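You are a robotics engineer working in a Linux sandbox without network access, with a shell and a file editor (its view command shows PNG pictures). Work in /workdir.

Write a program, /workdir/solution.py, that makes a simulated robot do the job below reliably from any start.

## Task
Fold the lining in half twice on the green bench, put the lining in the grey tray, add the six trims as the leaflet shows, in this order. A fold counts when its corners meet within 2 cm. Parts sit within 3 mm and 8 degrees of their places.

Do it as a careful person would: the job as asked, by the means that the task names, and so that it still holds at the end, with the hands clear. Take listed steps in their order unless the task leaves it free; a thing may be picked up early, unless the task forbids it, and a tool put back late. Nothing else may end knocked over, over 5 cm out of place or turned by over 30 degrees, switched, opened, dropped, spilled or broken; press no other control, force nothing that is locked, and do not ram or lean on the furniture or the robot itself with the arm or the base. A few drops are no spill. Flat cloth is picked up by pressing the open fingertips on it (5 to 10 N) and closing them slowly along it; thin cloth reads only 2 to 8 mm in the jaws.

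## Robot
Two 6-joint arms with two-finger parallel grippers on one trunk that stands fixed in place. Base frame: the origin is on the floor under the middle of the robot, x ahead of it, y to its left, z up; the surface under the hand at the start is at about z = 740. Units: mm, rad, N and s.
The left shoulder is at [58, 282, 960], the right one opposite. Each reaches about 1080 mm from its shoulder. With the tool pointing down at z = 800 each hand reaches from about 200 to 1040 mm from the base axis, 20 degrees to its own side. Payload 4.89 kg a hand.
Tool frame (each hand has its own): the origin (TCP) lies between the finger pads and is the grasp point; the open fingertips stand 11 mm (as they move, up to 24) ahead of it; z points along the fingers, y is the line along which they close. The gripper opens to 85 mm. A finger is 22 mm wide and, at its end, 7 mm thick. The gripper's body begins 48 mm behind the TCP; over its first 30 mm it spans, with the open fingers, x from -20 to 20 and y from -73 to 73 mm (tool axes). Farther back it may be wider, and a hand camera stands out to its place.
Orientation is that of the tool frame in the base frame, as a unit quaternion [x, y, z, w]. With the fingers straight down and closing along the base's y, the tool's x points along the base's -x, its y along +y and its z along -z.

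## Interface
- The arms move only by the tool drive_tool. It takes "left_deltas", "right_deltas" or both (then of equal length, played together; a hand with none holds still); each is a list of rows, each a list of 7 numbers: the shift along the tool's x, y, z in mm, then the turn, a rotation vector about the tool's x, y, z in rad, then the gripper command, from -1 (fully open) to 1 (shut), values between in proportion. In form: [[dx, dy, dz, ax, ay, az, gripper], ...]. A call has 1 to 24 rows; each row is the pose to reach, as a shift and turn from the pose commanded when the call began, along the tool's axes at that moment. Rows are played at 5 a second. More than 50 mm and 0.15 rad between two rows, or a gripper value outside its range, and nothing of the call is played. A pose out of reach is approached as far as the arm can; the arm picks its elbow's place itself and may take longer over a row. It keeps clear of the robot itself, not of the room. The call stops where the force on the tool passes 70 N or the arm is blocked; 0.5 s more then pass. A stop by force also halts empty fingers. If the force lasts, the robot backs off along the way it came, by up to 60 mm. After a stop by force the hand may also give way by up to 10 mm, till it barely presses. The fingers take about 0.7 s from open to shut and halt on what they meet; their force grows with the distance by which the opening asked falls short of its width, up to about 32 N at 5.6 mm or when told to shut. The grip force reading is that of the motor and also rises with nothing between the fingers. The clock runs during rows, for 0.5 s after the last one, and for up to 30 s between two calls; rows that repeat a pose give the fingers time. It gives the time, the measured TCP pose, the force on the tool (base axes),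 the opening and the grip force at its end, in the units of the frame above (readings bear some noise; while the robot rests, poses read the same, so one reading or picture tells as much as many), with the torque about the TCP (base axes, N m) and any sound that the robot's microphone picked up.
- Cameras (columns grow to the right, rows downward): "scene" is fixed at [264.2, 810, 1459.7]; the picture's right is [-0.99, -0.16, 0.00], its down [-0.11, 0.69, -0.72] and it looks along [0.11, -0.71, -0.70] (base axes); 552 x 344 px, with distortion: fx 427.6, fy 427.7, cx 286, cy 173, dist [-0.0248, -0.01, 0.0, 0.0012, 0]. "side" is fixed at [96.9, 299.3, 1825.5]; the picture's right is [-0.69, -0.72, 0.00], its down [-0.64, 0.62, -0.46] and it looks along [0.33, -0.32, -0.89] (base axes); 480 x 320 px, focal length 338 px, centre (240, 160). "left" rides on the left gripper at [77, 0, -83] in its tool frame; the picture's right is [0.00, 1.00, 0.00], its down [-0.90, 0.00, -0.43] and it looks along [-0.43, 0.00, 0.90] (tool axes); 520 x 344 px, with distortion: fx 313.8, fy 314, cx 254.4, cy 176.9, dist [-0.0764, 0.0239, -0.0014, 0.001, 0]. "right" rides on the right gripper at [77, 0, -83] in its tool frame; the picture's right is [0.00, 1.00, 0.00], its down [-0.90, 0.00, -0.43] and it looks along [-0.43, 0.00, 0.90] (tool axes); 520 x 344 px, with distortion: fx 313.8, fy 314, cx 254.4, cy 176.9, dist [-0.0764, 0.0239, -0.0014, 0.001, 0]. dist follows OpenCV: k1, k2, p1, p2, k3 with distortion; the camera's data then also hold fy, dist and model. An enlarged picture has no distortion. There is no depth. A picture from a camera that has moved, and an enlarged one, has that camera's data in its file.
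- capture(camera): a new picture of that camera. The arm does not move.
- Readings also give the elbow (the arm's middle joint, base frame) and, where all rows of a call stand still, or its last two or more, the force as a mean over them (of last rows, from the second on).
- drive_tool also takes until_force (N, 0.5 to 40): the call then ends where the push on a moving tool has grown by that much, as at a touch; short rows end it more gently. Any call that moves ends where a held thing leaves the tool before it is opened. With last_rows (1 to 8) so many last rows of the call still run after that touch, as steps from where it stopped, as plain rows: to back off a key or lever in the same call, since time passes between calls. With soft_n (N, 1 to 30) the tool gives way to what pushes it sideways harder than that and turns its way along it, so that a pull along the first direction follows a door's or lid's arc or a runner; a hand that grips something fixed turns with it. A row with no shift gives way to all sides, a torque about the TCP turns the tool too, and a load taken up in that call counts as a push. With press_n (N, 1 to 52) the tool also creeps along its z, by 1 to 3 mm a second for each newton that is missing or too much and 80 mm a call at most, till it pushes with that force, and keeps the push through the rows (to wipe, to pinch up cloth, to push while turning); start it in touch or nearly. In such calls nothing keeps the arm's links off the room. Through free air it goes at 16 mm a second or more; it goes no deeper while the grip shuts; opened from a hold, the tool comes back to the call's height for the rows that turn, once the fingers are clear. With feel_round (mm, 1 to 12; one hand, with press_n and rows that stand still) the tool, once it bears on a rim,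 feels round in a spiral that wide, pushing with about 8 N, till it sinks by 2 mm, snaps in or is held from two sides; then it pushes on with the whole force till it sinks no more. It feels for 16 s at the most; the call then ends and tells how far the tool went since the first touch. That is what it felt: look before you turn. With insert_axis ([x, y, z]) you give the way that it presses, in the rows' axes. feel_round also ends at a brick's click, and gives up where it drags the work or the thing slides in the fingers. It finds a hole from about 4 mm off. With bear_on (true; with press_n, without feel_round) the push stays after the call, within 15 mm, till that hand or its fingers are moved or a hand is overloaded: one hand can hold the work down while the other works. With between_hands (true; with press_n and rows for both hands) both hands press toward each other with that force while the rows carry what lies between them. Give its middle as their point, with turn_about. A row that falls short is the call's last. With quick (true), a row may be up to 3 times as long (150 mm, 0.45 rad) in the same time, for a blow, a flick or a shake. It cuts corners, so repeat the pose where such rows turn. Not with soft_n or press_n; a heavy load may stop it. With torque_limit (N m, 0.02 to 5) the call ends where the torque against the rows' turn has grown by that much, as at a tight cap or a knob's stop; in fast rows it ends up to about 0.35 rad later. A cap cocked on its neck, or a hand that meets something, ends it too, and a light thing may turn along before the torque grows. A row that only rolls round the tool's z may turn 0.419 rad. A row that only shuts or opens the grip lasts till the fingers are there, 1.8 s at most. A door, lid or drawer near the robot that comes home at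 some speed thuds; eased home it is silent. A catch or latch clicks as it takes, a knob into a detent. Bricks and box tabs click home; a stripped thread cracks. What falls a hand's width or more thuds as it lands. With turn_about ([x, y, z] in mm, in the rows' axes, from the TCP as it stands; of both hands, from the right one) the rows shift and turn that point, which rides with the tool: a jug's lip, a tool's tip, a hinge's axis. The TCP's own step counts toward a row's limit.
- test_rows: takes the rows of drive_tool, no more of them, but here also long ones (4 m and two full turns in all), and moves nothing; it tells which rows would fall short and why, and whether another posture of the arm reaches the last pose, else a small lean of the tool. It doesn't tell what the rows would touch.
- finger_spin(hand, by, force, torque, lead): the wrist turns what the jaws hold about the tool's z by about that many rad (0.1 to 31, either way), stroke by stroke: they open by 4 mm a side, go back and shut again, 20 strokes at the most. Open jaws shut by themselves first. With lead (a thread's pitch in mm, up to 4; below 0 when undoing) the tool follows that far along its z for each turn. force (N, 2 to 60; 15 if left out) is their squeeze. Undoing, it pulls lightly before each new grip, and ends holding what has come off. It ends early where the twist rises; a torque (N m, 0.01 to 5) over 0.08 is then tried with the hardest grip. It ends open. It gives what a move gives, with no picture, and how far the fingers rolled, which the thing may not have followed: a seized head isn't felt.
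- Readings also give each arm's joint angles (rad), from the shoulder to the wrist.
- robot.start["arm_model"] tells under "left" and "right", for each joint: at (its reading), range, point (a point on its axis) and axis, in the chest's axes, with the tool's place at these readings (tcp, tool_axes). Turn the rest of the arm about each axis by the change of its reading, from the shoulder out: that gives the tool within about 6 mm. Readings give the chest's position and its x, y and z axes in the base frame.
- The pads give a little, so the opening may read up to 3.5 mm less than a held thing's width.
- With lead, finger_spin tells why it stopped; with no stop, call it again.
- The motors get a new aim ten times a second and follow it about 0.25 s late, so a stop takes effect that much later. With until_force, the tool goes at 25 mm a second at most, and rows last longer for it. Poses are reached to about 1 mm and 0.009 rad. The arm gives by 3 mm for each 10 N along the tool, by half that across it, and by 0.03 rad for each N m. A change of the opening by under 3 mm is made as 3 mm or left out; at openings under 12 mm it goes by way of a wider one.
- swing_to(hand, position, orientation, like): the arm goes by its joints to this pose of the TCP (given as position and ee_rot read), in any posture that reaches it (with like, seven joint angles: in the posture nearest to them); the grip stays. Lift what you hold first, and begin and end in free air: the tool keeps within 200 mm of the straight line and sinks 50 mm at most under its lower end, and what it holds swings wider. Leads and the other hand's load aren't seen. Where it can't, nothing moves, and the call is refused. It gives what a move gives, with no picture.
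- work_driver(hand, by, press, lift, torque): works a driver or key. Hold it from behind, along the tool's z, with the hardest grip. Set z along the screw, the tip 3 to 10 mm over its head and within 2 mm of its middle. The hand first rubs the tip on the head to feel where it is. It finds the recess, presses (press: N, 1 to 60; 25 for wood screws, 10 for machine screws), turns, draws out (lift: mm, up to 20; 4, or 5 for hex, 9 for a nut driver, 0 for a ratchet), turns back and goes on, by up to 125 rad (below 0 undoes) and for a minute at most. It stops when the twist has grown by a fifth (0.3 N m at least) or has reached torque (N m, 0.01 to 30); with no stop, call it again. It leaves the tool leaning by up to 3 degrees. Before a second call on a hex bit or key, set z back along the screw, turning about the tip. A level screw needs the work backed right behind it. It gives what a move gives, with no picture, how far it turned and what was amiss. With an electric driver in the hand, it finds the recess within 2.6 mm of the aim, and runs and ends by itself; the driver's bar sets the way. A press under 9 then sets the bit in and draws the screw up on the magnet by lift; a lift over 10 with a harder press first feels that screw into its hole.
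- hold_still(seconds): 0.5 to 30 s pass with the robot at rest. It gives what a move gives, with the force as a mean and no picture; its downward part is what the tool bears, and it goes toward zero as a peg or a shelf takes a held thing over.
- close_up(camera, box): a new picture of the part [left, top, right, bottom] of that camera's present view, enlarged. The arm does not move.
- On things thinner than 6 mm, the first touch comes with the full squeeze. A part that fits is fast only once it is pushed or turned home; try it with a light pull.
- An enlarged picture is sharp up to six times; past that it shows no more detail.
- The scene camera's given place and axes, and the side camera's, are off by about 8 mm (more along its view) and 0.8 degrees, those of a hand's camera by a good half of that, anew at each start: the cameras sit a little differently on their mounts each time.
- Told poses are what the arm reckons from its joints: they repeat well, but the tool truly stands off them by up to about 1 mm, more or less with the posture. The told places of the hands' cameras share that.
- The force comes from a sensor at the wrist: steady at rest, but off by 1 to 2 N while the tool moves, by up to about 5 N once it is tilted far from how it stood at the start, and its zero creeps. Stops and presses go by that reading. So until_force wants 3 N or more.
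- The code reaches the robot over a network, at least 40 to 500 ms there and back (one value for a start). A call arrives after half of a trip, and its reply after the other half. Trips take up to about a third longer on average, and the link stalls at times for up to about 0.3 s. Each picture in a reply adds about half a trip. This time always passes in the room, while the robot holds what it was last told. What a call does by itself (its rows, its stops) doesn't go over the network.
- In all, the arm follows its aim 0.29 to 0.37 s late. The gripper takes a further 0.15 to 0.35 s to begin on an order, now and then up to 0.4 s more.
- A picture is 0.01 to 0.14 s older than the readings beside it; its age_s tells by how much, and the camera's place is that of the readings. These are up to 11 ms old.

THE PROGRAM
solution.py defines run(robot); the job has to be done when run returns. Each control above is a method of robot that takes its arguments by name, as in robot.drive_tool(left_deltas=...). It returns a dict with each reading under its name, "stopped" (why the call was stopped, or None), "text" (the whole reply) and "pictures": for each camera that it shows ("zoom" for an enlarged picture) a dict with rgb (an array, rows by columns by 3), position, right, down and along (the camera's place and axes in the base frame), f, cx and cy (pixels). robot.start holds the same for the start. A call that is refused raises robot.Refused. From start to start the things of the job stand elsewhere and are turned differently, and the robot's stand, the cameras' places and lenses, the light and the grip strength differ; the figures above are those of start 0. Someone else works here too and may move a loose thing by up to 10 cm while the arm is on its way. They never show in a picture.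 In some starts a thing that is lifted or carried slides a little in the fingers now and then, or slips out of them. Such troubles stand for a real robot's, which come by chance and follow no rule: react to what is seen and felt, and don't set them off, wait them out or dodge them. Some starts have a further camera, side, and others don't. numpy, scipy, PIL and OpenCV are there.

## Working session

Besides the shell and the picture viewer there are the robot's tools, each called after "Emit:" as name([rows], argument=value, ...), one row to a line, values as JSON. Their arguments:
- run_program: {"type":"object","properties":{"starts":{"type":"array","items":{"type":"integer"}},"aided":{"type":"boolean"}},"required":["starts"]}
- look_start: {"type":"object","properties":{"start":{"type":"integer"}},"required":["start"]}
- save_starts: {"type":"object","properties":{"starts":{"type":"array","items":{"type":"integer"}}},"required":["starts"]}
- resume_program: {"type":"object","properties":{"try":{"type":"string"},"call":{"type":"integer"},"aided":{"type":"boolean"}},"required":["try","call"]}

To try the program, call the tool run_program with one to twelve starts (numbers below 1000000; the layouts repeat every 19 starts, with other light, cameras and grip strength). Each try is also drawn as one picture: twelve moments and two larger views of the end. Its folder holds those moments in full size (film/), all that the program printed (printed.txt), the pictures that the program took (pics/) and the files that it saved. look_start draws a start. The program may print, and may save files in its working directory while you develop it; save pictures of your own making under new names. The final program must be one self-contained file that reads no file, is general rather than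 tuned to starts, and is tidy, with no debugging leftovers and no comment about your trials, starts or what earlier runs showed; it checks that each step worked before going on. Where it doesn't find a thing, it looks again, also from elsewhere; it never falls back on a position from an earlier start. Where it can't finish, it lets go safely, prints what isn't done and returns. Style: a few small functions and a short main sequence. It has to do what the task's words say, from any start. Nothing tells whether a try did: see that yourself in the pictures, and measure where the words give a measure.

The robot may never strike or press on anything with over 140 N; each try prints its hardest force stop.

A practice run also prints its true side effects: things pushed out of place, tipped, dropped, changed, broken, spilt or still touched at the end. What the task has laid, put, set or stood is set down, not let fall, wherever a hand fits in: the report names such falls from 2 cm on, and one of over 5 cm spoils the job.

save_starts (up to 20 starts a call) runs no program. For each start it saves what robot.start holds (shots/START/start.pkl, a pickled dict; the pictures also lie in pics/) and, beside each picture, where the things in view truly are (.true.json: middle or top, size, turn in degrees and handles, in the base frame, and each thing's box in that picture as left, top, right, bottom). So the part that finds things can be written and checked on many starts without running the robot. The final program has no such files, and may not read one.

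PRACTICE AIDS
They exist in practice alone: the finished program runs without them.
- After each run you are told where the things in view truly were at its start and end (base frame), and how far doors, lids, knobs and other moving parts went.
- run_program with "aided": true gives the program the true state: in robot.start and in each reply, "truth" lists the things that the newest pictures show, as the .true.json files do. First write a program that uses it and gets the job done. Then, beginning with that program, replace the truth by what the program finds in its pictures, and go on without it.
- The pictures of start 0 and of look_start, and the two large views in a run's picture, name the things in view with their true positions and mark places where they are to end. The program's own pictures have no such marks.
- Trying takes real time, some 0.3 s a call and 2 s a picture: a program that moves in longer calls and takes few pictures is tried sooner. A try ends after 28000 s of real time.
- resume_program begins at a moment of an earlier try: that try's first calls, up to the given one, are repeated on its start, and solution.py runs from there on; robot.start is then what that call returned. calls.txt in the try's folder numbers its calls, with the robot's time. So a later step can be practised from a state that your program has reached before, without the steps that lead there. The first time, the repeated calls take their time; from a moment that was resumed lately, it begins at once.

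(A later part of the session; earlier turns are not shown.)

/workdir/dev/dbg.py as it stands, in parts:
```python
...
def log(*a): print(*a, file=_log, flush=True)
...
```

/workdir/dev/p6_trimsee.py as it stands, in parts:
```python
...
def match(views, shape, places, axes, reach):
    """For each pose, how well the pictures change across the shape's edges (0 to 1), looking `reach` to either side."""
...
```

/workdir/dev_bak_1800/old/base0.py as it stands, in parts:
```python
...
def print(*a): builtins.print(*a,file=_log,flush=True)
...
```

Emit:
run_program(starts=[1124,1125,1126,1127,1128,1129,1130,1131,1132,1133,1134,1135], aided=true)

```text
start 1124: the program ran to its end; ended at 423 s after 204 calls; force stops 0; side effects: none; picture: runs/096_start1124/film.png
truly, at the start (base frame, mm): lining middle [524.0, -470.0, 755.0], its own corners [[509.0, -512.0, 741.0], [434.0, -485.0, 744.0], [473.0, -320.0, 741.0], [630.0, -528.0, 741.0]], 36% lying open; green bench top [720.0, 25.0, 740.0], turned 90.0 degrees; grey tray top [460.0, 70.0, 746.0], turned -90.0 degrees; small webbing roll middle [608.0, 373.0, 760.0], turned -4.0 degrees; small thread cone middle [434.0, 339.0, 788.0], turned 68.0 degrees; zip tape roll middle [547.0, 258.0, 764.0], turned -88.0 degrees; wound bobbin middle [497.0, 314.0, 755.0], turned 154.0 degrees; wound bobbin middle [479.0, 265.0, 755.0], turned -88.0 degrees; strap buckle middle [361.0, 263.0, 753.0], turned -165.0 degrees; grey tray middle [520.0, 70.0, 774.0], turned -90.0 degrees; tray leaflet middle [790.0, -110.0, 873.0], turned -90.0 degrees; roll of pouch cloth middle [954.0, -500.0, 782.0], turned -180.0 degrees; trims board middle [531.0, 292.0, 747.0], turned -88.0 degrees
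truly, at the end (base frame, mm): lining middle [462.0, 87.0, 750.0], its own corners [[538.0, 14.0, 749.0], [534.0, 12.0, 749.0], [535.0, 10.0, 748.0], [531.0, 11.0, 747.0]], 25% lying open; green bench top [720.0, 25.0, 740.0], turned 90.0 degrees; grey tray top [460.0, 70.0, 746.0], turned -90.0 degrees; small webbing roll middle [608.0, 373.0, 760.0], turned -4.0 degrees; small thread cone middle [434.0, 339.0, 788.0], turned 68.0 degrees; zip tape roll middle [547.0, 258.0, 764.0], turned -88.0 degrees; wound bobbin middle [497.0, 314.0, 755.0], turned 154.0 degrees; wound bobbin middle [479.0, 265.0, 755.0], turned -88.0 degrees; strap buckle middle [361.0, 263.0, 753.0], turned -165.0 degrees; grey tray middle [520.0, 70.0, 774.0], turned -90.0 degrees; tray leaflet middle [790.0, -110.0, 873.0], turned -90.0 degrees; trims board middle [531.0, 292.0, 747.0], turned -88.0 degrees

start 1125: the program ran to its end; ended at 440 s after 236 calls; force stops 0; side effects: none; picture: runs/096_start1125/film.png
truly, at the start (base frame, mm): lining middle [366.0, -433.0, 759.0], its own corners [[320.0, -468.0, 741.0], [298.0, -389.0, 747.0], [323.0, -369.0, 760.0], [451.0, -514.0, 741.0]], 27% lying open; green bench top [620.0, 125.0, 740.0], turned 90.0 degrees; grey tray top [360.0, 170.0, 746.0], turned -90.0 degrees; small webbing roll middle [543.0, 357.0, 761.0], turned 56.0 degrees; small thread cone middle [482.0, 448.0, 788.0], turned -81.0 degrees; zip tape roll middle [435.0, 351.0, 764.0], turned 38.0 degrees; wound bobbin middle [394.0, 424.0, 755.0], turned -47.0 degrees; wound bobbin middle [351.0, 334.0, 755.0], turned 75.0 degrees; strap buckle middle [274.0, 421.0, 759.0], turned -33.0 degrees; tray leaflet middle [691.0, -38.0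, 873.0], turned -90.0 degrees; grey tray middle [420.0, 170.0, 774.0], turned -90.0 degrees; roll of pouch cloth middle [854.0, -400.0, 782.0], turned -180.0 degrees; trims board middle [396.0, 383.0, 747.0], turned -91.0 degrees; roll of pouch cloth middle [969.0, -410.0, 790.0], turned -180.0 degrees
truly, at the end (base frame, mm): lining middle [367.0, 149.0, 750.0], its own corners [[389.0, 50.0, 746.0], [410.0, 59.0, 750.0], [390.0, 53.0, 761.0], [394.0, 50.0, 749.0]], 26% lying open; green bench top [620.0, 125.0, 740.0], turned 90.0 degrees; grey tray top [360.0, 170.0, 746.0], turned -90.0 degrees; small webbing roll middle [543.0, 357.0, 761.0], turned 56.0 degrees; small thread cone middle [482.0, 448.0, 788.0], turned -81.0 degrees; zip tape roll middle [435.0, 351.0, 764.0], turned 38.0 degrees; wound bobbin middle [394.0, 424.0, 755.0], turned -47.0 degrees; wound bobbin middle [351.0, 334.0, 755.0], turned 75.0 degrees; strap buckle middle [274.0, 421.0, 759.0], turned -33.0 degrees; grey tray middle [420.0, 170.0, 774.0], turned -90.0 degrees; tray leaflet middle [691.0, -38.0, 873.0], turned -90.0 degrees; trims board middle [396.0, 383.0, 747.0], turned -91.0 degrees

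start 1126: the program ran to its end; ended at 442 s after 230 calls; force stops 1, the hardest at 70 N; side effects: none; picture: runs/096_start1126/film.png
truly, at the start (base frame, mm): lining middle [456.0, -364.0, 753.0], its own corners [[418.0, -397.0, 741.0], [369.0, -333.0, 741.0], [444.0, -219.0, 741.0], [556.0, -455.0, 741.0]], 38% lying open; green bench top [620.0, 125.0, 740.0], turned 90.0 degrees; grey tray top [360.0, 170.0, 746.0], turned -90.0 degrees; small webbing roll middle [545.0, 360.0, 761.0], turned -87.0 degrees; small thread cone middle [517.0, 528.0, 759.0], turned -20.0 degrees; zip tape roll middle [421.0, 362.0, 764.0], turned 98.0 degrees; wound bobbin middle [363.0, 426.0, 755.0], turned -87.0 degrees; wound bobbin middle [336.0, 363.0, 755.0], turned 163.0 degrees; strap buckle middle [274.0, 382.0, 758.0], turned 118.0 degrees; tray leaflet middle [690.0, -10.0, 873.0], turned -90.0 degrees; roll of pouch cloth middle [854.0, -400.0, 782.0], turned -180.0 degrees; grey tray middle [420.0, 170.0, 774.0], turned -90.0 degrees; trims board middle [418.0, 389.0, 747.0], turned -87.0 degrees; roll of pouch cloth middle [969.0, -410.0, 790.0], turned -180.0 degrees
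truly, at the end (base frame, mm): lining middle [359.0, 182.0, 749.0], its own corners [[416.0, 98.0, 749.0], [402.0, 94.0, 748.0], [422.0, 91.0, 748.0], [418.0, 92.0, 747.0]], 26% lying open; green bench top [620.0, 125.0, 740.0], turned 90.0 degrees; grey tray top [360.0, 170.0, 746.0], turned -90.0 degrees; small webbing roll middle [545.0, 360.0, 761.0], turned -87.0 degrees; small thread cone middle [517.0, 528.0, 759.0], turned -20.0 degrees; zip tape roll middle [421.0, 362.0, 764.0], turned 98.0 degrees; wound bobbin middle [363.0, 426.0, 755.0], turned -87.0 degrees; wound bobbin middle [336.0, 363.0, 755.0], turned 163.0 degrees; strap buckle middle [274.0, 382.0, 758.0], turned 118.0 degrees; grey tray middle [420.0, 170.0, 774.0], turned -90.0 degrees; tray leaflet middle [690.0, -10.0, 873.0], turned -90.0 degrees; trims board middle [418.0, 389.0, 747.0], turned -87.0 degrees

start 1127: the program ran to its end; ended at 399 s after 216 calls; force stops 0; side effects: none; picture: runs/096_start1127/film.png
truly, at the start (base frame, mm): lining middle [458.0, -534.0, 754.0], its own corners [[429.0, -572.0, 741.0], [367.0, -522.0, 742.0], [404.0, -438.0, 749.0], [570.0, -592.0, 741.0]], 33% lying open; green bench top [620.0, 25.0, 740.0], turned 90.0 degrees; grey tray top [360.0, 70.0, 746.0], turned -90.0 degrees; small webbing roll middle [564.0, 312.0, 761.0], turned 98.0 degrees; small thread cone middle [442.0, 431.0, 759.0], turned -173.0 degrees; zip tape roll middle [418.0, 240.0, 764.0], turned -80.0 degrees; wound bobbin middle [317.0, 251.0, 755.0], turned -170.0 degrees; wound bobbin middle [321.0, 328.0, 755.0], turned 23.0 degrees; strap buckle middle [245.0, 306.0, 752.0], turned -90.0 degrees; grey tray middle [420.0, 70.0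, 774.0], turned -90.0 degrees; tray leaflet middle [690.0, -110.0, 873.0], turned -90.0 degrees; trims board middle [415.0, 290.0, 747.0], turned -90.0 degrees; roll of pouch cloth middle [854.0, -500.0, 782.0], turned -180.0 degrees; roll of pouch cloth middle [969.0, -510.0, 790.0], turned -180.0 degrees
truly, at the end (base frame, mm): lining middle [364.0, 79.0, 749.0], its own corners [[427.0, -5.0, 747.0], [434.0, -2.0, 752.0], [426.0, -5.0, 750.0], [430.0, -3.0, 748.0]], 26% lying open; green bench top [620.0, 25.0, 740.0], turned 90.0 degrees; grey tray top [360.0, 70.0, 746.0], turned -90.0 degrees; small webbing roll middle [564.0, 312.0, 761.0], turned 98.0 degrees; small thread cone middle [442.0, 431.0, 759.0], turned -173.0 degrees; zip tape roll middle [418.0, 240.0, 764.0], turned -80.0 degrees; wound bobbin middle [317.0, 251.0, 755.0], turned -170.0 degrees; wound bobbin middle [321.0, 328.0, 755.0], turned 23.0 degrees; strap buckle middle [245.0, 306.0, 752.0], turned -90.0 degrees; grey tray middle [420.0, 70.0, 774.0], turned -90.0 degrees; tray leaflet middle [690.0, -110.0, 873.0], turned -90.0 degrees; trims board middle [415.0, 290.0, 747.0], turned -90.0 degrees

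start 1128: the program ran to its end; ended at 397 s after 201 calls; force stops 0; side effects: none; picture: runs/096_start1128/film.png
truly, at the start (base frame, mm): lining middle [359.0, -552.0, 758.0], its own corners [[320.0, -564.0, 741.0], [282.0, -499.0, 750.0], [344.0, -476.0, 791.0], [409.0, -660.0, 741.0]], 29% lying open; green bench top [620.0, 25.0, 740.0], turned 90.0 degrees; grey tray top [360.0, 70.0, 746.0], turned -90.0 degrees; small webbing roll middle [563.0, 351.0, 761.0], turned -111.0 degrees; small thread cone middle [469.0, 333.0, 788.0], turned -87.0 degrees; zip tape roll middle [418.0, 257.0, 764.0], turned -87.0 degrees; wound bobbin middle [400.0, 317.0, 755.0], turned -38.0 degrees; wound bobbin middle [349.0, 264.0, 755.0], turned -87.0 degrees; strap buckle middle [271.0, 353.0, 755.0], turned 64.0 degrees; grey tray middle [420.0, 70.0, 774.0], turned -90.0 degrees; tray leaflet middle [690.0, -110.0, 873.0], turned -90.0 degrees; trims board middle [401.0, 291.0, 747.0], turned -87.0 degrees; roll of pouch cloth middle [854.0, -500.0, 782.0], turned -180.0 degrees
truly, at the end (base frame, mm): lining middle [345.0, 24.0, 753.0], its own corners [[401.0, -49.0, 747.0], [406.0, -37.0, 770.0], [384.0, -53.0, 771.0], [392.0, -49.0, 775.0]], 24% lying open; green bench top [620.0, 25.0, 740.0], turned 90.0 degrees; grey tray top [360.0, 70.0, 746.0], turned -90.0 degrees; small webbing roll middle [563.0, 351.0, 761.0], turned -111.0 degrees; small thread cone middle [469.0, 333.0, 788.0], turned -87.0 degrees; zip tape roll middle [418.0, 257.0, 764.0], turned -87.0 degrees; wound bobbin middle [400.0, 317.0, 755.0], turned -38.0 degrees; wound bobbin middle [349.0, 264.0, 755.0], turned -87.0 degrees; strap buckle middle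 [271.0, 353.0, 755.0], turned 64.0 degrees; grey tray middle [420.0, 70.0, 774.0], turned -90.0 degrees; trims board middle [401.0, 291.0, 747.0], turned -87.0 degrees; tray leaflet middle [690.0, -110.0, 873.0], turned -90.0 degrees
Stopped, as the lining does not lie folded in the tray. Not done: put it in the tray, add the webbing roll, add the thread cone, add the zip tape roll, add the bobbin, add the bobbin, add the buckle.

start 1129: the program ran to its end; ended at 347 s after 153 calls; force stops 0; side effects: none; picture: runs/096_start1129/film.png
truly, at the start (base frame, mm): lining middle [442.0, -526.0, 756.0], its own corners [[397.0, -546.0, 741.0], [368.0, -474.0, 748.0], [443.0, -446.0, 747.0], [493.0, -634.0, 741.0]], 32% lying open; green bench top [670.0, 75.0, 740.0], turned 90.0 degrees; grey tray top [410.0, 120.0, 746.0], turned -90.0 degrees; small webbing roll middle [634.0, 401.0, 759.0], turned -174.0 degrees; small thread cone middle [489.0, 402.0, 788.0], turned -18.0 degrees; zip tape roll middle [480.0, 305.0, 764.0], turned -90.0 degrees; wound bobbin middle [418.0, 344.0, 755.0], turned 171.0 degrees; wound bobbin middle [373.0, 383.0, 755.0], turned -103.0 degrees; strap buckle middle [565.0, 313.0, 755.0], turned 3.0 degrees; tray leaflet middle [740.0, -60.0, 873.0], turned -90.0 degrees; grey tray middle [470.0, 120.0, 774.0], turned -90.0 degrees; trims board middle [465.0, 340.0, 747.0], turned -90.0 degrees
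truly, at the end (base frame, mm): lining middle [410.0, -102.0, 746.0], its own corners [[464.0, -232.0, 741.0], [470.0, -28.0, 767.0], [493.0, -37.0, 759.0], [472.0, -221.0, 742.0]], 33% lying open; green bench top [670.0, 75.0, 740.0], turned 90.0 degrees; grey tray top [410.0, 120.0, 746.0], turned -90.0 degrees; small webbing roll middle [634.0, 401.0, 759.0], turned -174.0 degrees; small thread cone middle [489.0, 402.0, 788.0], turned -18.0 degrees; zip tape roll middle [480.0, 305.0, 764.0], turned -90.0 degrees; wound bobbin middle [418.0, 344.0, 755.0], turned 171.0 degrees; wound bobbin middle [373.0, 383.0, 755.0], turned -103.0 degrees; strap buckle middle [565.0, 313.0, 755.0], turned 3.0 degrees; tray leaflet middle [740.0, -60.0, 873.0], turned -90.0 degrees; grey tray middle [470.0, 120.0, 774.0], turned -90.0 degrees
Stopped, as the other end of the lining was not seen. Not done: fold the lining, put it in the tray, add the webbing roll, add the thread cone, add the zip tape roll, add the bobbin, add the bobbin, add the buckle.

start 1130: the program ran to its end; ended at 447 s after 214 calls; force stops 1, the hardest at 70 N; side effects: none; picture: runs/096_start1130/film.png
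truly, at the start (base frame, mm): lining middle [388.0, -389.0, 755.0], its own corners [[360.0, -418.0, 741.0], [299.0, -371.0, 745.0], [355.0, -286.0, 741.0], [481.0, -476.0, 741.0]], 32% lying open; green bench top [620.0, 175.0, 740.0], turned 90.0 degrees; grey tray top [360.0, 220.0, 746.0], turned -90.0 degrees; small webbing roll middle [570.0, 451.0, 761.0], turned 163.0 degrees; small thread cone middle [461.0, 476.0, 788.0], turned -113.0 degrees; zip tape roll middle [417.0, 391.0, 764.0], turned -4.0 degrees; wound bobbin middle [399.0, 465.0, 755.0], turned 105.0 degrees; wound bobbin middle [362.0, 415.0, 755.0], turned -90.0 degrees; strap buckle middle [279.0, 424.0, 759.0], turned 163.0 degrees; tray leaflet middle [690.0, 40.0, 873.0], turned -90.0 degrees; grey tray middle [420.0, 220.0, 774.0], turned -90.0 degrees; trims board middle [415.0, 440.0, 747.0], turned -90.0 degrees; roll of pouch cloth middle [854.0, -350.0, 782.0], turned -180.0 degrees
truly, at the end (base frame, mm): lining middle [363.0, 237.0, 749.0], its own corners [[436.0, 164.0, 748.0], [436.0, 160.0, 747.0], [439.0, 165.0, 749.0], [433.0, 164.0, 749.0]], 24% lying open; green bench top [620.0, 175.0, 740.0], turned 90.0 degrees; grey tray top [360.0, 220.0, 746.0], turned -90.0 degrees; small webbing roll middle [570.0, 451.0, 761.0], turned 163.0 degrees; small thread cone middle [461.0, 476.0, 788.0], turned -113.0 degrees; zip tape roll middle [417.0, 391.0, 764.0], turned -4.0 degrees; wound bobbin middle [399.0, 465.0, 755.0], turned 105.0 degrees; wound bobbin middle [362.0, 415.0, 755.0], turned -90.0 degrees; strap buckle middle [279.0, 424.0, 759.0], turned 163.0 degrees; grey tray middle [420.0, 220.0, 774.0], turned -90.0 degrees; tray leaflet middle [690.0, 40.0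, 873.0], turned -90.0 degrees; trims board middle [415.0, 440.0, 747.0], turned -90.0 degrees

start 1131: the program ran to its end; ended at 447 s after 247 calls; force stops 0; side effects: none; picture: runs/096_start1131/film.png
truly, at the start (base frame, mm): lining middle [487.0, -411.0, 754.0], its own corners [[447.0, -431.0, 741.0], [411.0, -368.0, 745.0], [550.0, -257.0, 741.0], [549.0, -514.0, 741.0]], 37% lying open; green bench top [670.0, 75.0, 740.0], turned 90.0 degrees; grey tray top [410.0, 120.0, 746.0], turned -90.0 degrees; small webbing roll middle [603.0, 414.0, 760.0], turned 78.0 degrees; small thread cone middle [338.0, 397.0, 788.0], turned 24.0 degrees; zip tape roll middle [472.0, 302.0, 764.0], turned -90.0 degrees; wound bobbin middle [466.0, 378.0, 755.0], turned 28.0 degrees; wound bobbin middle [405.0, 376.0, 755.0], turned 53.0 degrees; strap buckle middle [303.0, 286.0, 755.0], turned 1.0 degrees; grey tray middle [470.0, 120.0, 774.0], turned -90.0 degrees; tray leaflet middle [740.0, -60.0, 873.0], turned -90.0 degrees; trims board middle [457.0, 337.0, 747.0], turned -90.0 degrees; roll of pouch cloth middle [904.0, -450.0, 782.0], turned -180.0 degrees
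truly, at the end (base frame, mm): lining middle [413.0, 97.0, 749.0], its own corners [[456.0, 0.0, 747.0], [464.0, 3.0, 752.0], [462.0, 6.0, 749.0], [463.0, 11.0, 748.0]], 25% lying open; green bench top [670.0, 75.0, 740.0], turned 90.0 degrees; grey tray top [410.0, 120.0, 746.0], turned -90.0 degrees; small webbing roll middle [603.0, 414.0, 760.0], turned 78.0 degrees; small thread cone middle [338.0, 397.0, 788.0], turned 24.0 degrees; zip tape roll middle [472.0, 302.0, 764.0], turned -90.0 degrees; wound bobbin middle [466.0, 378.0, 755.0], turned 28.0 degrees; wound bobbin middle [405.0, 376.0, 755.0], turned 53.0 degrees; strap buckle middle [303.0, 286.0, 755.0], turned 1.0 degrees; grey tray middle [470.0, 120.0, 774.0], turned -90.0 degrees; tray leaflet middle [740.0, -60.0, 873.0], turned -90.0 degrees; trims board middle [457.0, 337.0, 747.0], turned -90.0 degrees

start 1132: the program ran to its end; ended at 294 s after 152 calls; force stops 0; side effects: none; picture: runs/096_start1132/film.png
truly, at the start (base frame, mm): lining middle [388.0, -415.0, 755.0], its own corners [[344.0, -440.0, 741.0], [321.0, -399.0, 762.0], [378.0, -278.0, 741.0], [446.0, -497.0, 742.0]], 33% lying open; green bench top [620.0, 125.0, 740.0], turned 90.0 degrees; grey tray top [360.0, 170.0, 746.0], turned -90.0 degrees; small webbing roll middle [564.0, 363.0, 761.0], turned -71.0 degrees; small thread cone middle [534.0, 444.0, 788.0], turned 84.0 degrees; zip tape roll middle [414.0, 367.0, 764.0], turned -91.0 degrees; wound bobbin middle [392.0, 429.0, 755.0], turned -50.0 degrees; wound bobbin middle [346.0, 378.0, 755.0], turned -91.0 degrees; strap buckle middle [249.0, 362.0, 755.0], turned 133.0 degrees; tray leaflet middle [690.0, -10.0,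 873.0], turned -90.0 degrees; trims board middle [400.0, 402.0, 747.0], turned -91.0 degrees; grey tray middle [420.0, 170.0, 774.0], turned -90.0 degrees; roll of pouch cloth middle [854.0, -400.0, 782.0], turned -180.0 degrees
truly, at the end (base frame, mm): lining middle [389.0, -148.0, 746.0], its own corners [[484.0, -202.0, 742.0], [431.0, -110.0, 749.0], [460.0, -229.0, 746.0], [485.0, -199.0, 743.0]], 25% lying open; green bench top [620.0, 125.0, 740.0], turned 90.0 degrees; grey tray top [360.0, 170.0, 746.0], turned -90.0 degrees; small webbing roll middle [564.0, 363.0, 761.0], turned -71.0 degrees; small thread cone middle [534.0, 444.0, 788.0], turned 84.0 degrees; zip tape roll middle [414.0, 367.0, 764.0], turned -91.0 degrees; wound bobbin middle [392.0, 429.0, 755.0], turned -50.0 degrees; wound bobbin middle [346.0, 378.0, 755.0], turned -91.0 degrees; strap buckle middle [249.0, 362.0, 755.0], turned 133.0 degrees; trims board middle [400.0, 402.0, 747.0], turned -91.0 degrees; grey tray middle [420.0, 170.0, 774.0], turned -90.0 degrees; tray leaflet middle [690.0, -10.0, 873.0], turned -90.0 degrees
Stopped, as the second fold has come out askew. Not done: fold the lining, put it in the tray, add the webbing roll, add the thread cone, add the zip tape roll, add the bobbin, add the bobbin, add the buckle.

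start 1133: the program ran to its end; ended at 459 s after 209 calls; force stops 0; side effects: none; picture: runs/096_start1133/film.png
truly, at the start (base frame, mm): lining middle [437.0, -505.0, 757.0], its own corners [[404.0, -528.0, 741.0], [350.0, -473.0, 741.0], [394.0, -463.0, 773.0], [513.0, -596.0, 741.0]], 28% lying open; green bench top [670.0, 75.0, 740.0], turned 90.0 degrees; grey tray top [410.0, 120.0, 746.0], turned -90.0 degrees; small webbing roll middle [490.0, 392.0, 761.0], turned 176.0 degrees; small thread cone middle [588.0, 473.0, 759.0], turned -164.0 degrees; zip tape roll middle [501.0, 302.0, 764.0], turned 120.0 degrees; wound bobbin middle [412.0, 380.0, 755.0], turned -90.0 degrees; wound bobbin middle [409.0, 332.0, 755.0], turned 83.0 degrees; strap buckle middle [327.0, 366.0, 759.0], turned 7.0 degrees; grey tray middle [470.0, 120.0, 774.0], turned -90.0 degrees; trims board middle [465.0, 340.0, 747.0], turned -90.0 degrees; tray leaflet middle [740.0, -60.0, 873.0], turned -90.0 degrees
truly, at the end (base frame, mm): lining middle [419.0, 92.0, 750.0], its own corners [[447.0, 0.0, 758.0], [469.0, 3.0, 752.0], [459.0, 0.0, 755.0], [459.0, 0.0, 754.0]], 25% lying open; green bench top [670.0, 75.0, 740.0], turned 90.0 degrees; grey tray top [410.0, 120.0, 746.0], turned -90.0 degrees; small webbing roll middle [490.0, 392.0, 761.0], turned 176.0 degrees; small thread cone middle [588.0, 473.0, 759.0], turned -164.0 degrees; zip tape roll middle [501.0, 302.0, 764.0], turned 120.0 degrees; wound bobbin middle [412.0, 380.0, 755.0], turned -90.0 degrees; wound bobbin middle [409.0, 332.0, 755.0], turned 83.0 degrees; strap buckle middle [327.0, 366.0, 759.0], turned 7.0 degrees; grey tray middle [470.0, 120.0, 774.0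], turned -90.0 degrees; tray leaflet middle [740.0, -60.0, 873.0], turned -90.0 degrees

start 1134: the program ran to its end; ended at 506 s after 262 calls; force stops 1, the hardest at 70 N; side effects: none; picture: runs/096_start1134/film.png
truly, at the start (base frame, mm): lining middle [448.0, -456.0, 754.0], its own corners [[422.0, -498.0, 741.0], [353.0, -455.0, 741.0], [413.0, -302.0, 741.0], [549.0, -519.0, 741.0]], 37% lying open; green bench top [620.0, 125.0, 740.0], turned 90.0 degrees; grey tray top [360.0, 170.0, 746.0], turned -90.0 degrees; small webbing roll middle [539.0, 377.0, 761.0], turned 18.0 degrees; small thread cone middle [550.0, 485.0, 784.0], turned 137.0 degrees; zip tape roll middle [397.0, 363.0, 764.0], turned 83.0 degrees; wound bobbin middle [425.0, 426.0, 755.0], turned 8.0 degrees; wound bobbin middle [328.0, 362.0, 755.0], turned -126.0 degrees; strap buckle middle [265.0, 361.0, 755.0], turned -177.0 degrees; tray leaflet middle [690.0, -10.0, 873.0], turned -90.0 degrees; roll of pouch cloth middle [854.0, -400.0, 782.0], turned -180.0 degrees; roll of pouch cloth middle [969.0, -410.0, 790.0], turned -180.0 degrees; trims board middle [414.0, 404.0, 747.0], turned -94.0 degrees
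truly, at the end (base frame, mm): lining middle [363.0, 176.0, 749.0], its own corners [[430.0, 92.0, 747.0], [427.0, 92.0, 747.0], [432.0, 95.0, 749.0], [428.0, 96.0, 748.0]], 26% lying open; green bench top [620.0, 125.0, 740.0], turned 90.0 degrees; grey tray top [360.0, 170.0, 746.0], turned -90.0 degrees; small webbing roll middle [539.0, 377.0, 761.0], turned 18.0 degrees; small thread cone middle [550.0, 485.0, 784.0], turned 137.0 degrees; zip tape roll middle [397.0, 363.0, 764.0], turned 83.0 degrees; wound bobbin middle [425.0, 426.0, 755.0], turned 8.0 degrees; wound bobbin middle [328.0, 362.0, 755.0], turned -126.0 degrees; strap buckle middle [265.0, 361.0, 755.0], turned -177.0 degrees; grey tray middle [420.0, 170.0, 774.0], turned -90.0 degrees; tray leaflet middle [690.0, -10.0, 873.0], turned -90.0 degrees; trims board middle [414.0, 404.0, 747.0], turned -94.0 degrees

start 1135: the program ran to its end; ended at 502 s after 263 calls; force stops 1, the hardest at 70 N; side effects: lining is still touched; picture: runs/096_start1135/film.png
truly, at the start (base frame, mm): lining middle [443.0, -378.0, 754.0], its own corners [[403.0, -411.0, 740.0], [352.0, -354.0, 741.0], [453.0, -216.0, 741.0], [525.0, -474.0, 741.0]], 38% lying open; green bench top [620.0, 125.0, 740.0], turned 90.0 degrees; grey tray top [360.0, 170.0, 746.0], turned -90.0 degrees; small webbing roll middle [523.0, 372.0, 761.0], turned 145.0 degrees; small thread cone middle [513.0, 456.0, 788.0], turned -179.0 degrees; zip tape roll middle [428.0, 389.0, 764.0], turned -166.0 degrees; wound bobbin middle [362.0, 430.0, 755.0], turned -90.0 degrees; wound bobbin middle [359.0, 326.0, 755.0], turned -111.0 degrees; strap buckle middle [305.0, 436.0, 758.0], turned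 -111.0 degrees; tray leaflet middle [690.0, -10.0, 873.0], turned -90.0 degrees; roll of pouch cloth middle [854.0, -400.0, 782.0], turned -180.0 degrees; grey tray middle [420.0, 170.0, 774.0], turned -90.0 degrees; trims board middle [415.0, 390.0, 747.0], turned -90.0 degrees
truly, at the end (base frame, mm): lining middle [390.0, 156.0, 801.0], its own corners [[425.0, 77.0, 747.0], [429.0, 132.0, 989.0], [459.0, 87.0, 747.0], [435.0, 89.0, 748.0]], 17% lying open; green bench top [620.0, 125.0, 740.0], turned 90.0 degrees; grey tray top [360.0, 170.0, 746.0], turned -90.0 degrees; small webbing roll middle [523.0, 372.0, 761.0], turned 145.0 degrees; small thread cone middle [513.0, 456.0, 788.0], turned -179.0 degrees; zip tape roll middle [428.0, 389.0, 764.0], turned -166.0 degrees; wound bobbin middle [362.0, 430.0, 755.0], turned -90.0 degrees; wound bobbin middle [359.0, 326.0, 755.0], turned -111.0 degrees; strap buckle middle [305.0, 436.0, 758.0], turned -111.0 degrees; grey tray middle [420.0, 170.0, 774.0], turned -90.0 degrees; tray leaflet middle [690.0, -10.0, 873.0], turned -90.0 degrees; trims board middle [415.0, 390.0, 747.0], turned -90.0 degrees
Stopped, as a hand met something. Not done: put it in the tray, add the webbing roll, add the thread cone, add the zip tape roll, add the bobbin, add the bobbin, add the buckle.
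```

```bash
cd /workdir; cat > tmp/nu.py <<'EOF'
import glob,re,sys
for d in sorted(glob.glob(f'runs/{sys.argv[1]}_start*')):
    t=open(d+'/log.txt').read(); v=re.search(r'VARIANT \d+ (.*)',t)
    print(d[5:], v[1][:14] if v else '', end=' ')
    for l in t.split('\n'):
        m=re.search(r'LAY (packet|tray\d*) .*?(\(.*?\)) (\(.*?\)) (\(.*?\)) = (\d+)',l)
        if m: print(m[2]+m[3]+m[4]+'='+m[5],end=' | ' if m[1]=='packet' else ' ')
        m=re.search(r'NUDGE f (\d+) angle (\S+) open (\d+)',l)
        if m: print('\n      N%s/%s/%s'%m.groups(),end=' ')
        if l.startswith('STROKE'): print('\n      S',end=' ')
        if re.match(r'(fold_lining|stow_lining) FAILED|RESULT CRASH',l): print(l[:200],end=' ')
    print()
EOF
python3 tmp/nu.py 096
```

```text
096_start1124 {'wrong': 0, ' (5,-3)(3,-1)(6,1)=6 | (5,-1)(4,1)(10,8)=12 
      S (4,-1)(3,1)(7,3)=7 
096_start1125 {'wrong': 1, ' (4,1)(3,1)(8,21)=24 | (2,9)(1,7)(6,28)=28 
      N20/12/32 (0,10)(-5,18)(8,29)=30 
      N20/0/31 (-1,10)(-8,12)(7,27)=28 
      S (-1,10)(-8,12)(8,28)=28 
      N12/15/32 (4,2)(0,3)(15,17)=23 
096_start1126 {'wrong': 0, ' (5,-4)(2,-4)(4,-4)=6 | (3,0)(-17,0)(-2,10)=20 
      S (4,0)(-16,-1)(-3,6)=20 
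096_start1127 {'wrong': 1, ' (5,-1)(-1,-10)(12,7)=25 | (5,0)(-2,-3)(12,17)=24 
      N12/25/26 (3,2)(-2,-1)(7,6)=11 
      S (3,2)(-1,0)(7,4)=9 
096_start1128 {'wrong': 1, ' (3,-1)(-1,9)(8,12)=15 | (0,0)(-11,-2)(13,51)=57 
      S (1,-2)(-10,-4)(16,47)=57 
      N20/25/60 
096_start1129 {'wrong': 1, ' fold_lining FAILED the other end of the lining was not seen 
096_start1130 {'wrong': 0, ' (-2,-5)(-6,-2)(0,-2)=6 | (0,3)(-3,4)(2,3)=5 
      S (0,4)(-3,4)(3,5)=6 
096_start1131 {'wrong': 1, ' (3,4)(-3,-11)(10,7)=22 | (2,18)(4,20)(13,39)=41 
      N20/18/45 (1,16)(2,19)(9,25)=26 
      N20/0/26 (4,18)(6,19)(12,23)=26 
      S (3,17)(5,12)(7,11)=17 
      N12/25/16 (3,13)(4,7)(7,5)=13 
096_start1132 {'wrong': 1, ' (1,3)(-24,-27)(-54,92)=122 | fold_lining FAILED the second fold has come out askew 
096_start1133 {'wrong': 1, ' (6,4)(0,-3)(12,10)=18 | (6,18)(1,20)(12,35)=37 
      N12/18/40 (4,16)(0,16)(8,27)=28 
      N20/16/31 (2,13)(1,15)(11,23)=25 
      S (5,2)(2,2)(14,14)=24 
      N6/25/20 (11,5)(11,5)(19,12)=23 
096_start1134 {'wrong': 0, ' (1,-10)(-2,-6)(2,-6)=10 | (3,1)(1,4)(5,3)=6 
      S (3,0)(1,4)(5,4)=6 
096_start1135 {'wrong': 1, ' (3,1)(-3,-1)(7,13)=18 | (2,17)(-3,16)(4,33)=33 
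```

```bash
cd /workdir; ls; ls dev; wc -l dev/p*.py; cat dev/tidy; cat dev/mk
```

```text
__pycache__
dev
dev_bak_1800
keeps
pics
runs
shots
solution.py
start0
tmp
check.py
dbg.py
e40.py
e41.py
e42.py
e43.py
e44.py
e45.py
e50.py
e51.py
e52.py
e53.py
e54.py
e55.py
e56.py
e57.py
e58.py
e59.py
e60.py
e61.py
e62.py
e63.py
e64.py
e65.py
e66.py
e67.py
mk
old
p1_core.py
p2_clothsee.py
p3_survey.py
p4_spread.py
p5_fold.py
p6_trimsee.py
p7_trims.py
p8_main.py
sub.py
t_cal.py
t_cal2.py
t_corn.py
t_tray0.py
tidy
  351 dev/p1_core.py
  117 dev/p2_clothsee.py
  101 dev/p3_survey.py
  176 dev/p4_spread.py
  185 dev/p5_fold.py
  171 dev/p6_trimsee.py
  302 dev/p7_trims.py
   58 dev/p8_main.py
 1461 total
#!/usr/bin/env python3
import glob,re,subprocess
t=''.join(open(f).read() for f in sorted(glob.glob('/workdir/dev/p[0-9]_*.py')))
t=re.sub(r'^ *note\(.*\n','',t,flags=re.M).replace('except Failed as e:','except Failed:')
open('/workdir/solution.py','w').write(t)
subprocess.run('cd /workdir; python3 -m py_compile solution.py; python3 dev/check.py; python3 -m pyflakes solution.py 2>/dev/null; grep -n "note\\|log(\\|truth" solution.py; wc -l solution.py; md5sum solution.py; date',shell=True)
#!/bin/bash
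cd /workdir; f=""; for n in "$@"; do f="$f dev/$n.py"; rm -f tmp/count_$n; done; cat dev/p[0-9]_*.py dev/dbg.py $f > solution.py; python3 -m py_compile solution.py; date
python3 /workdir/dev/check.py
```

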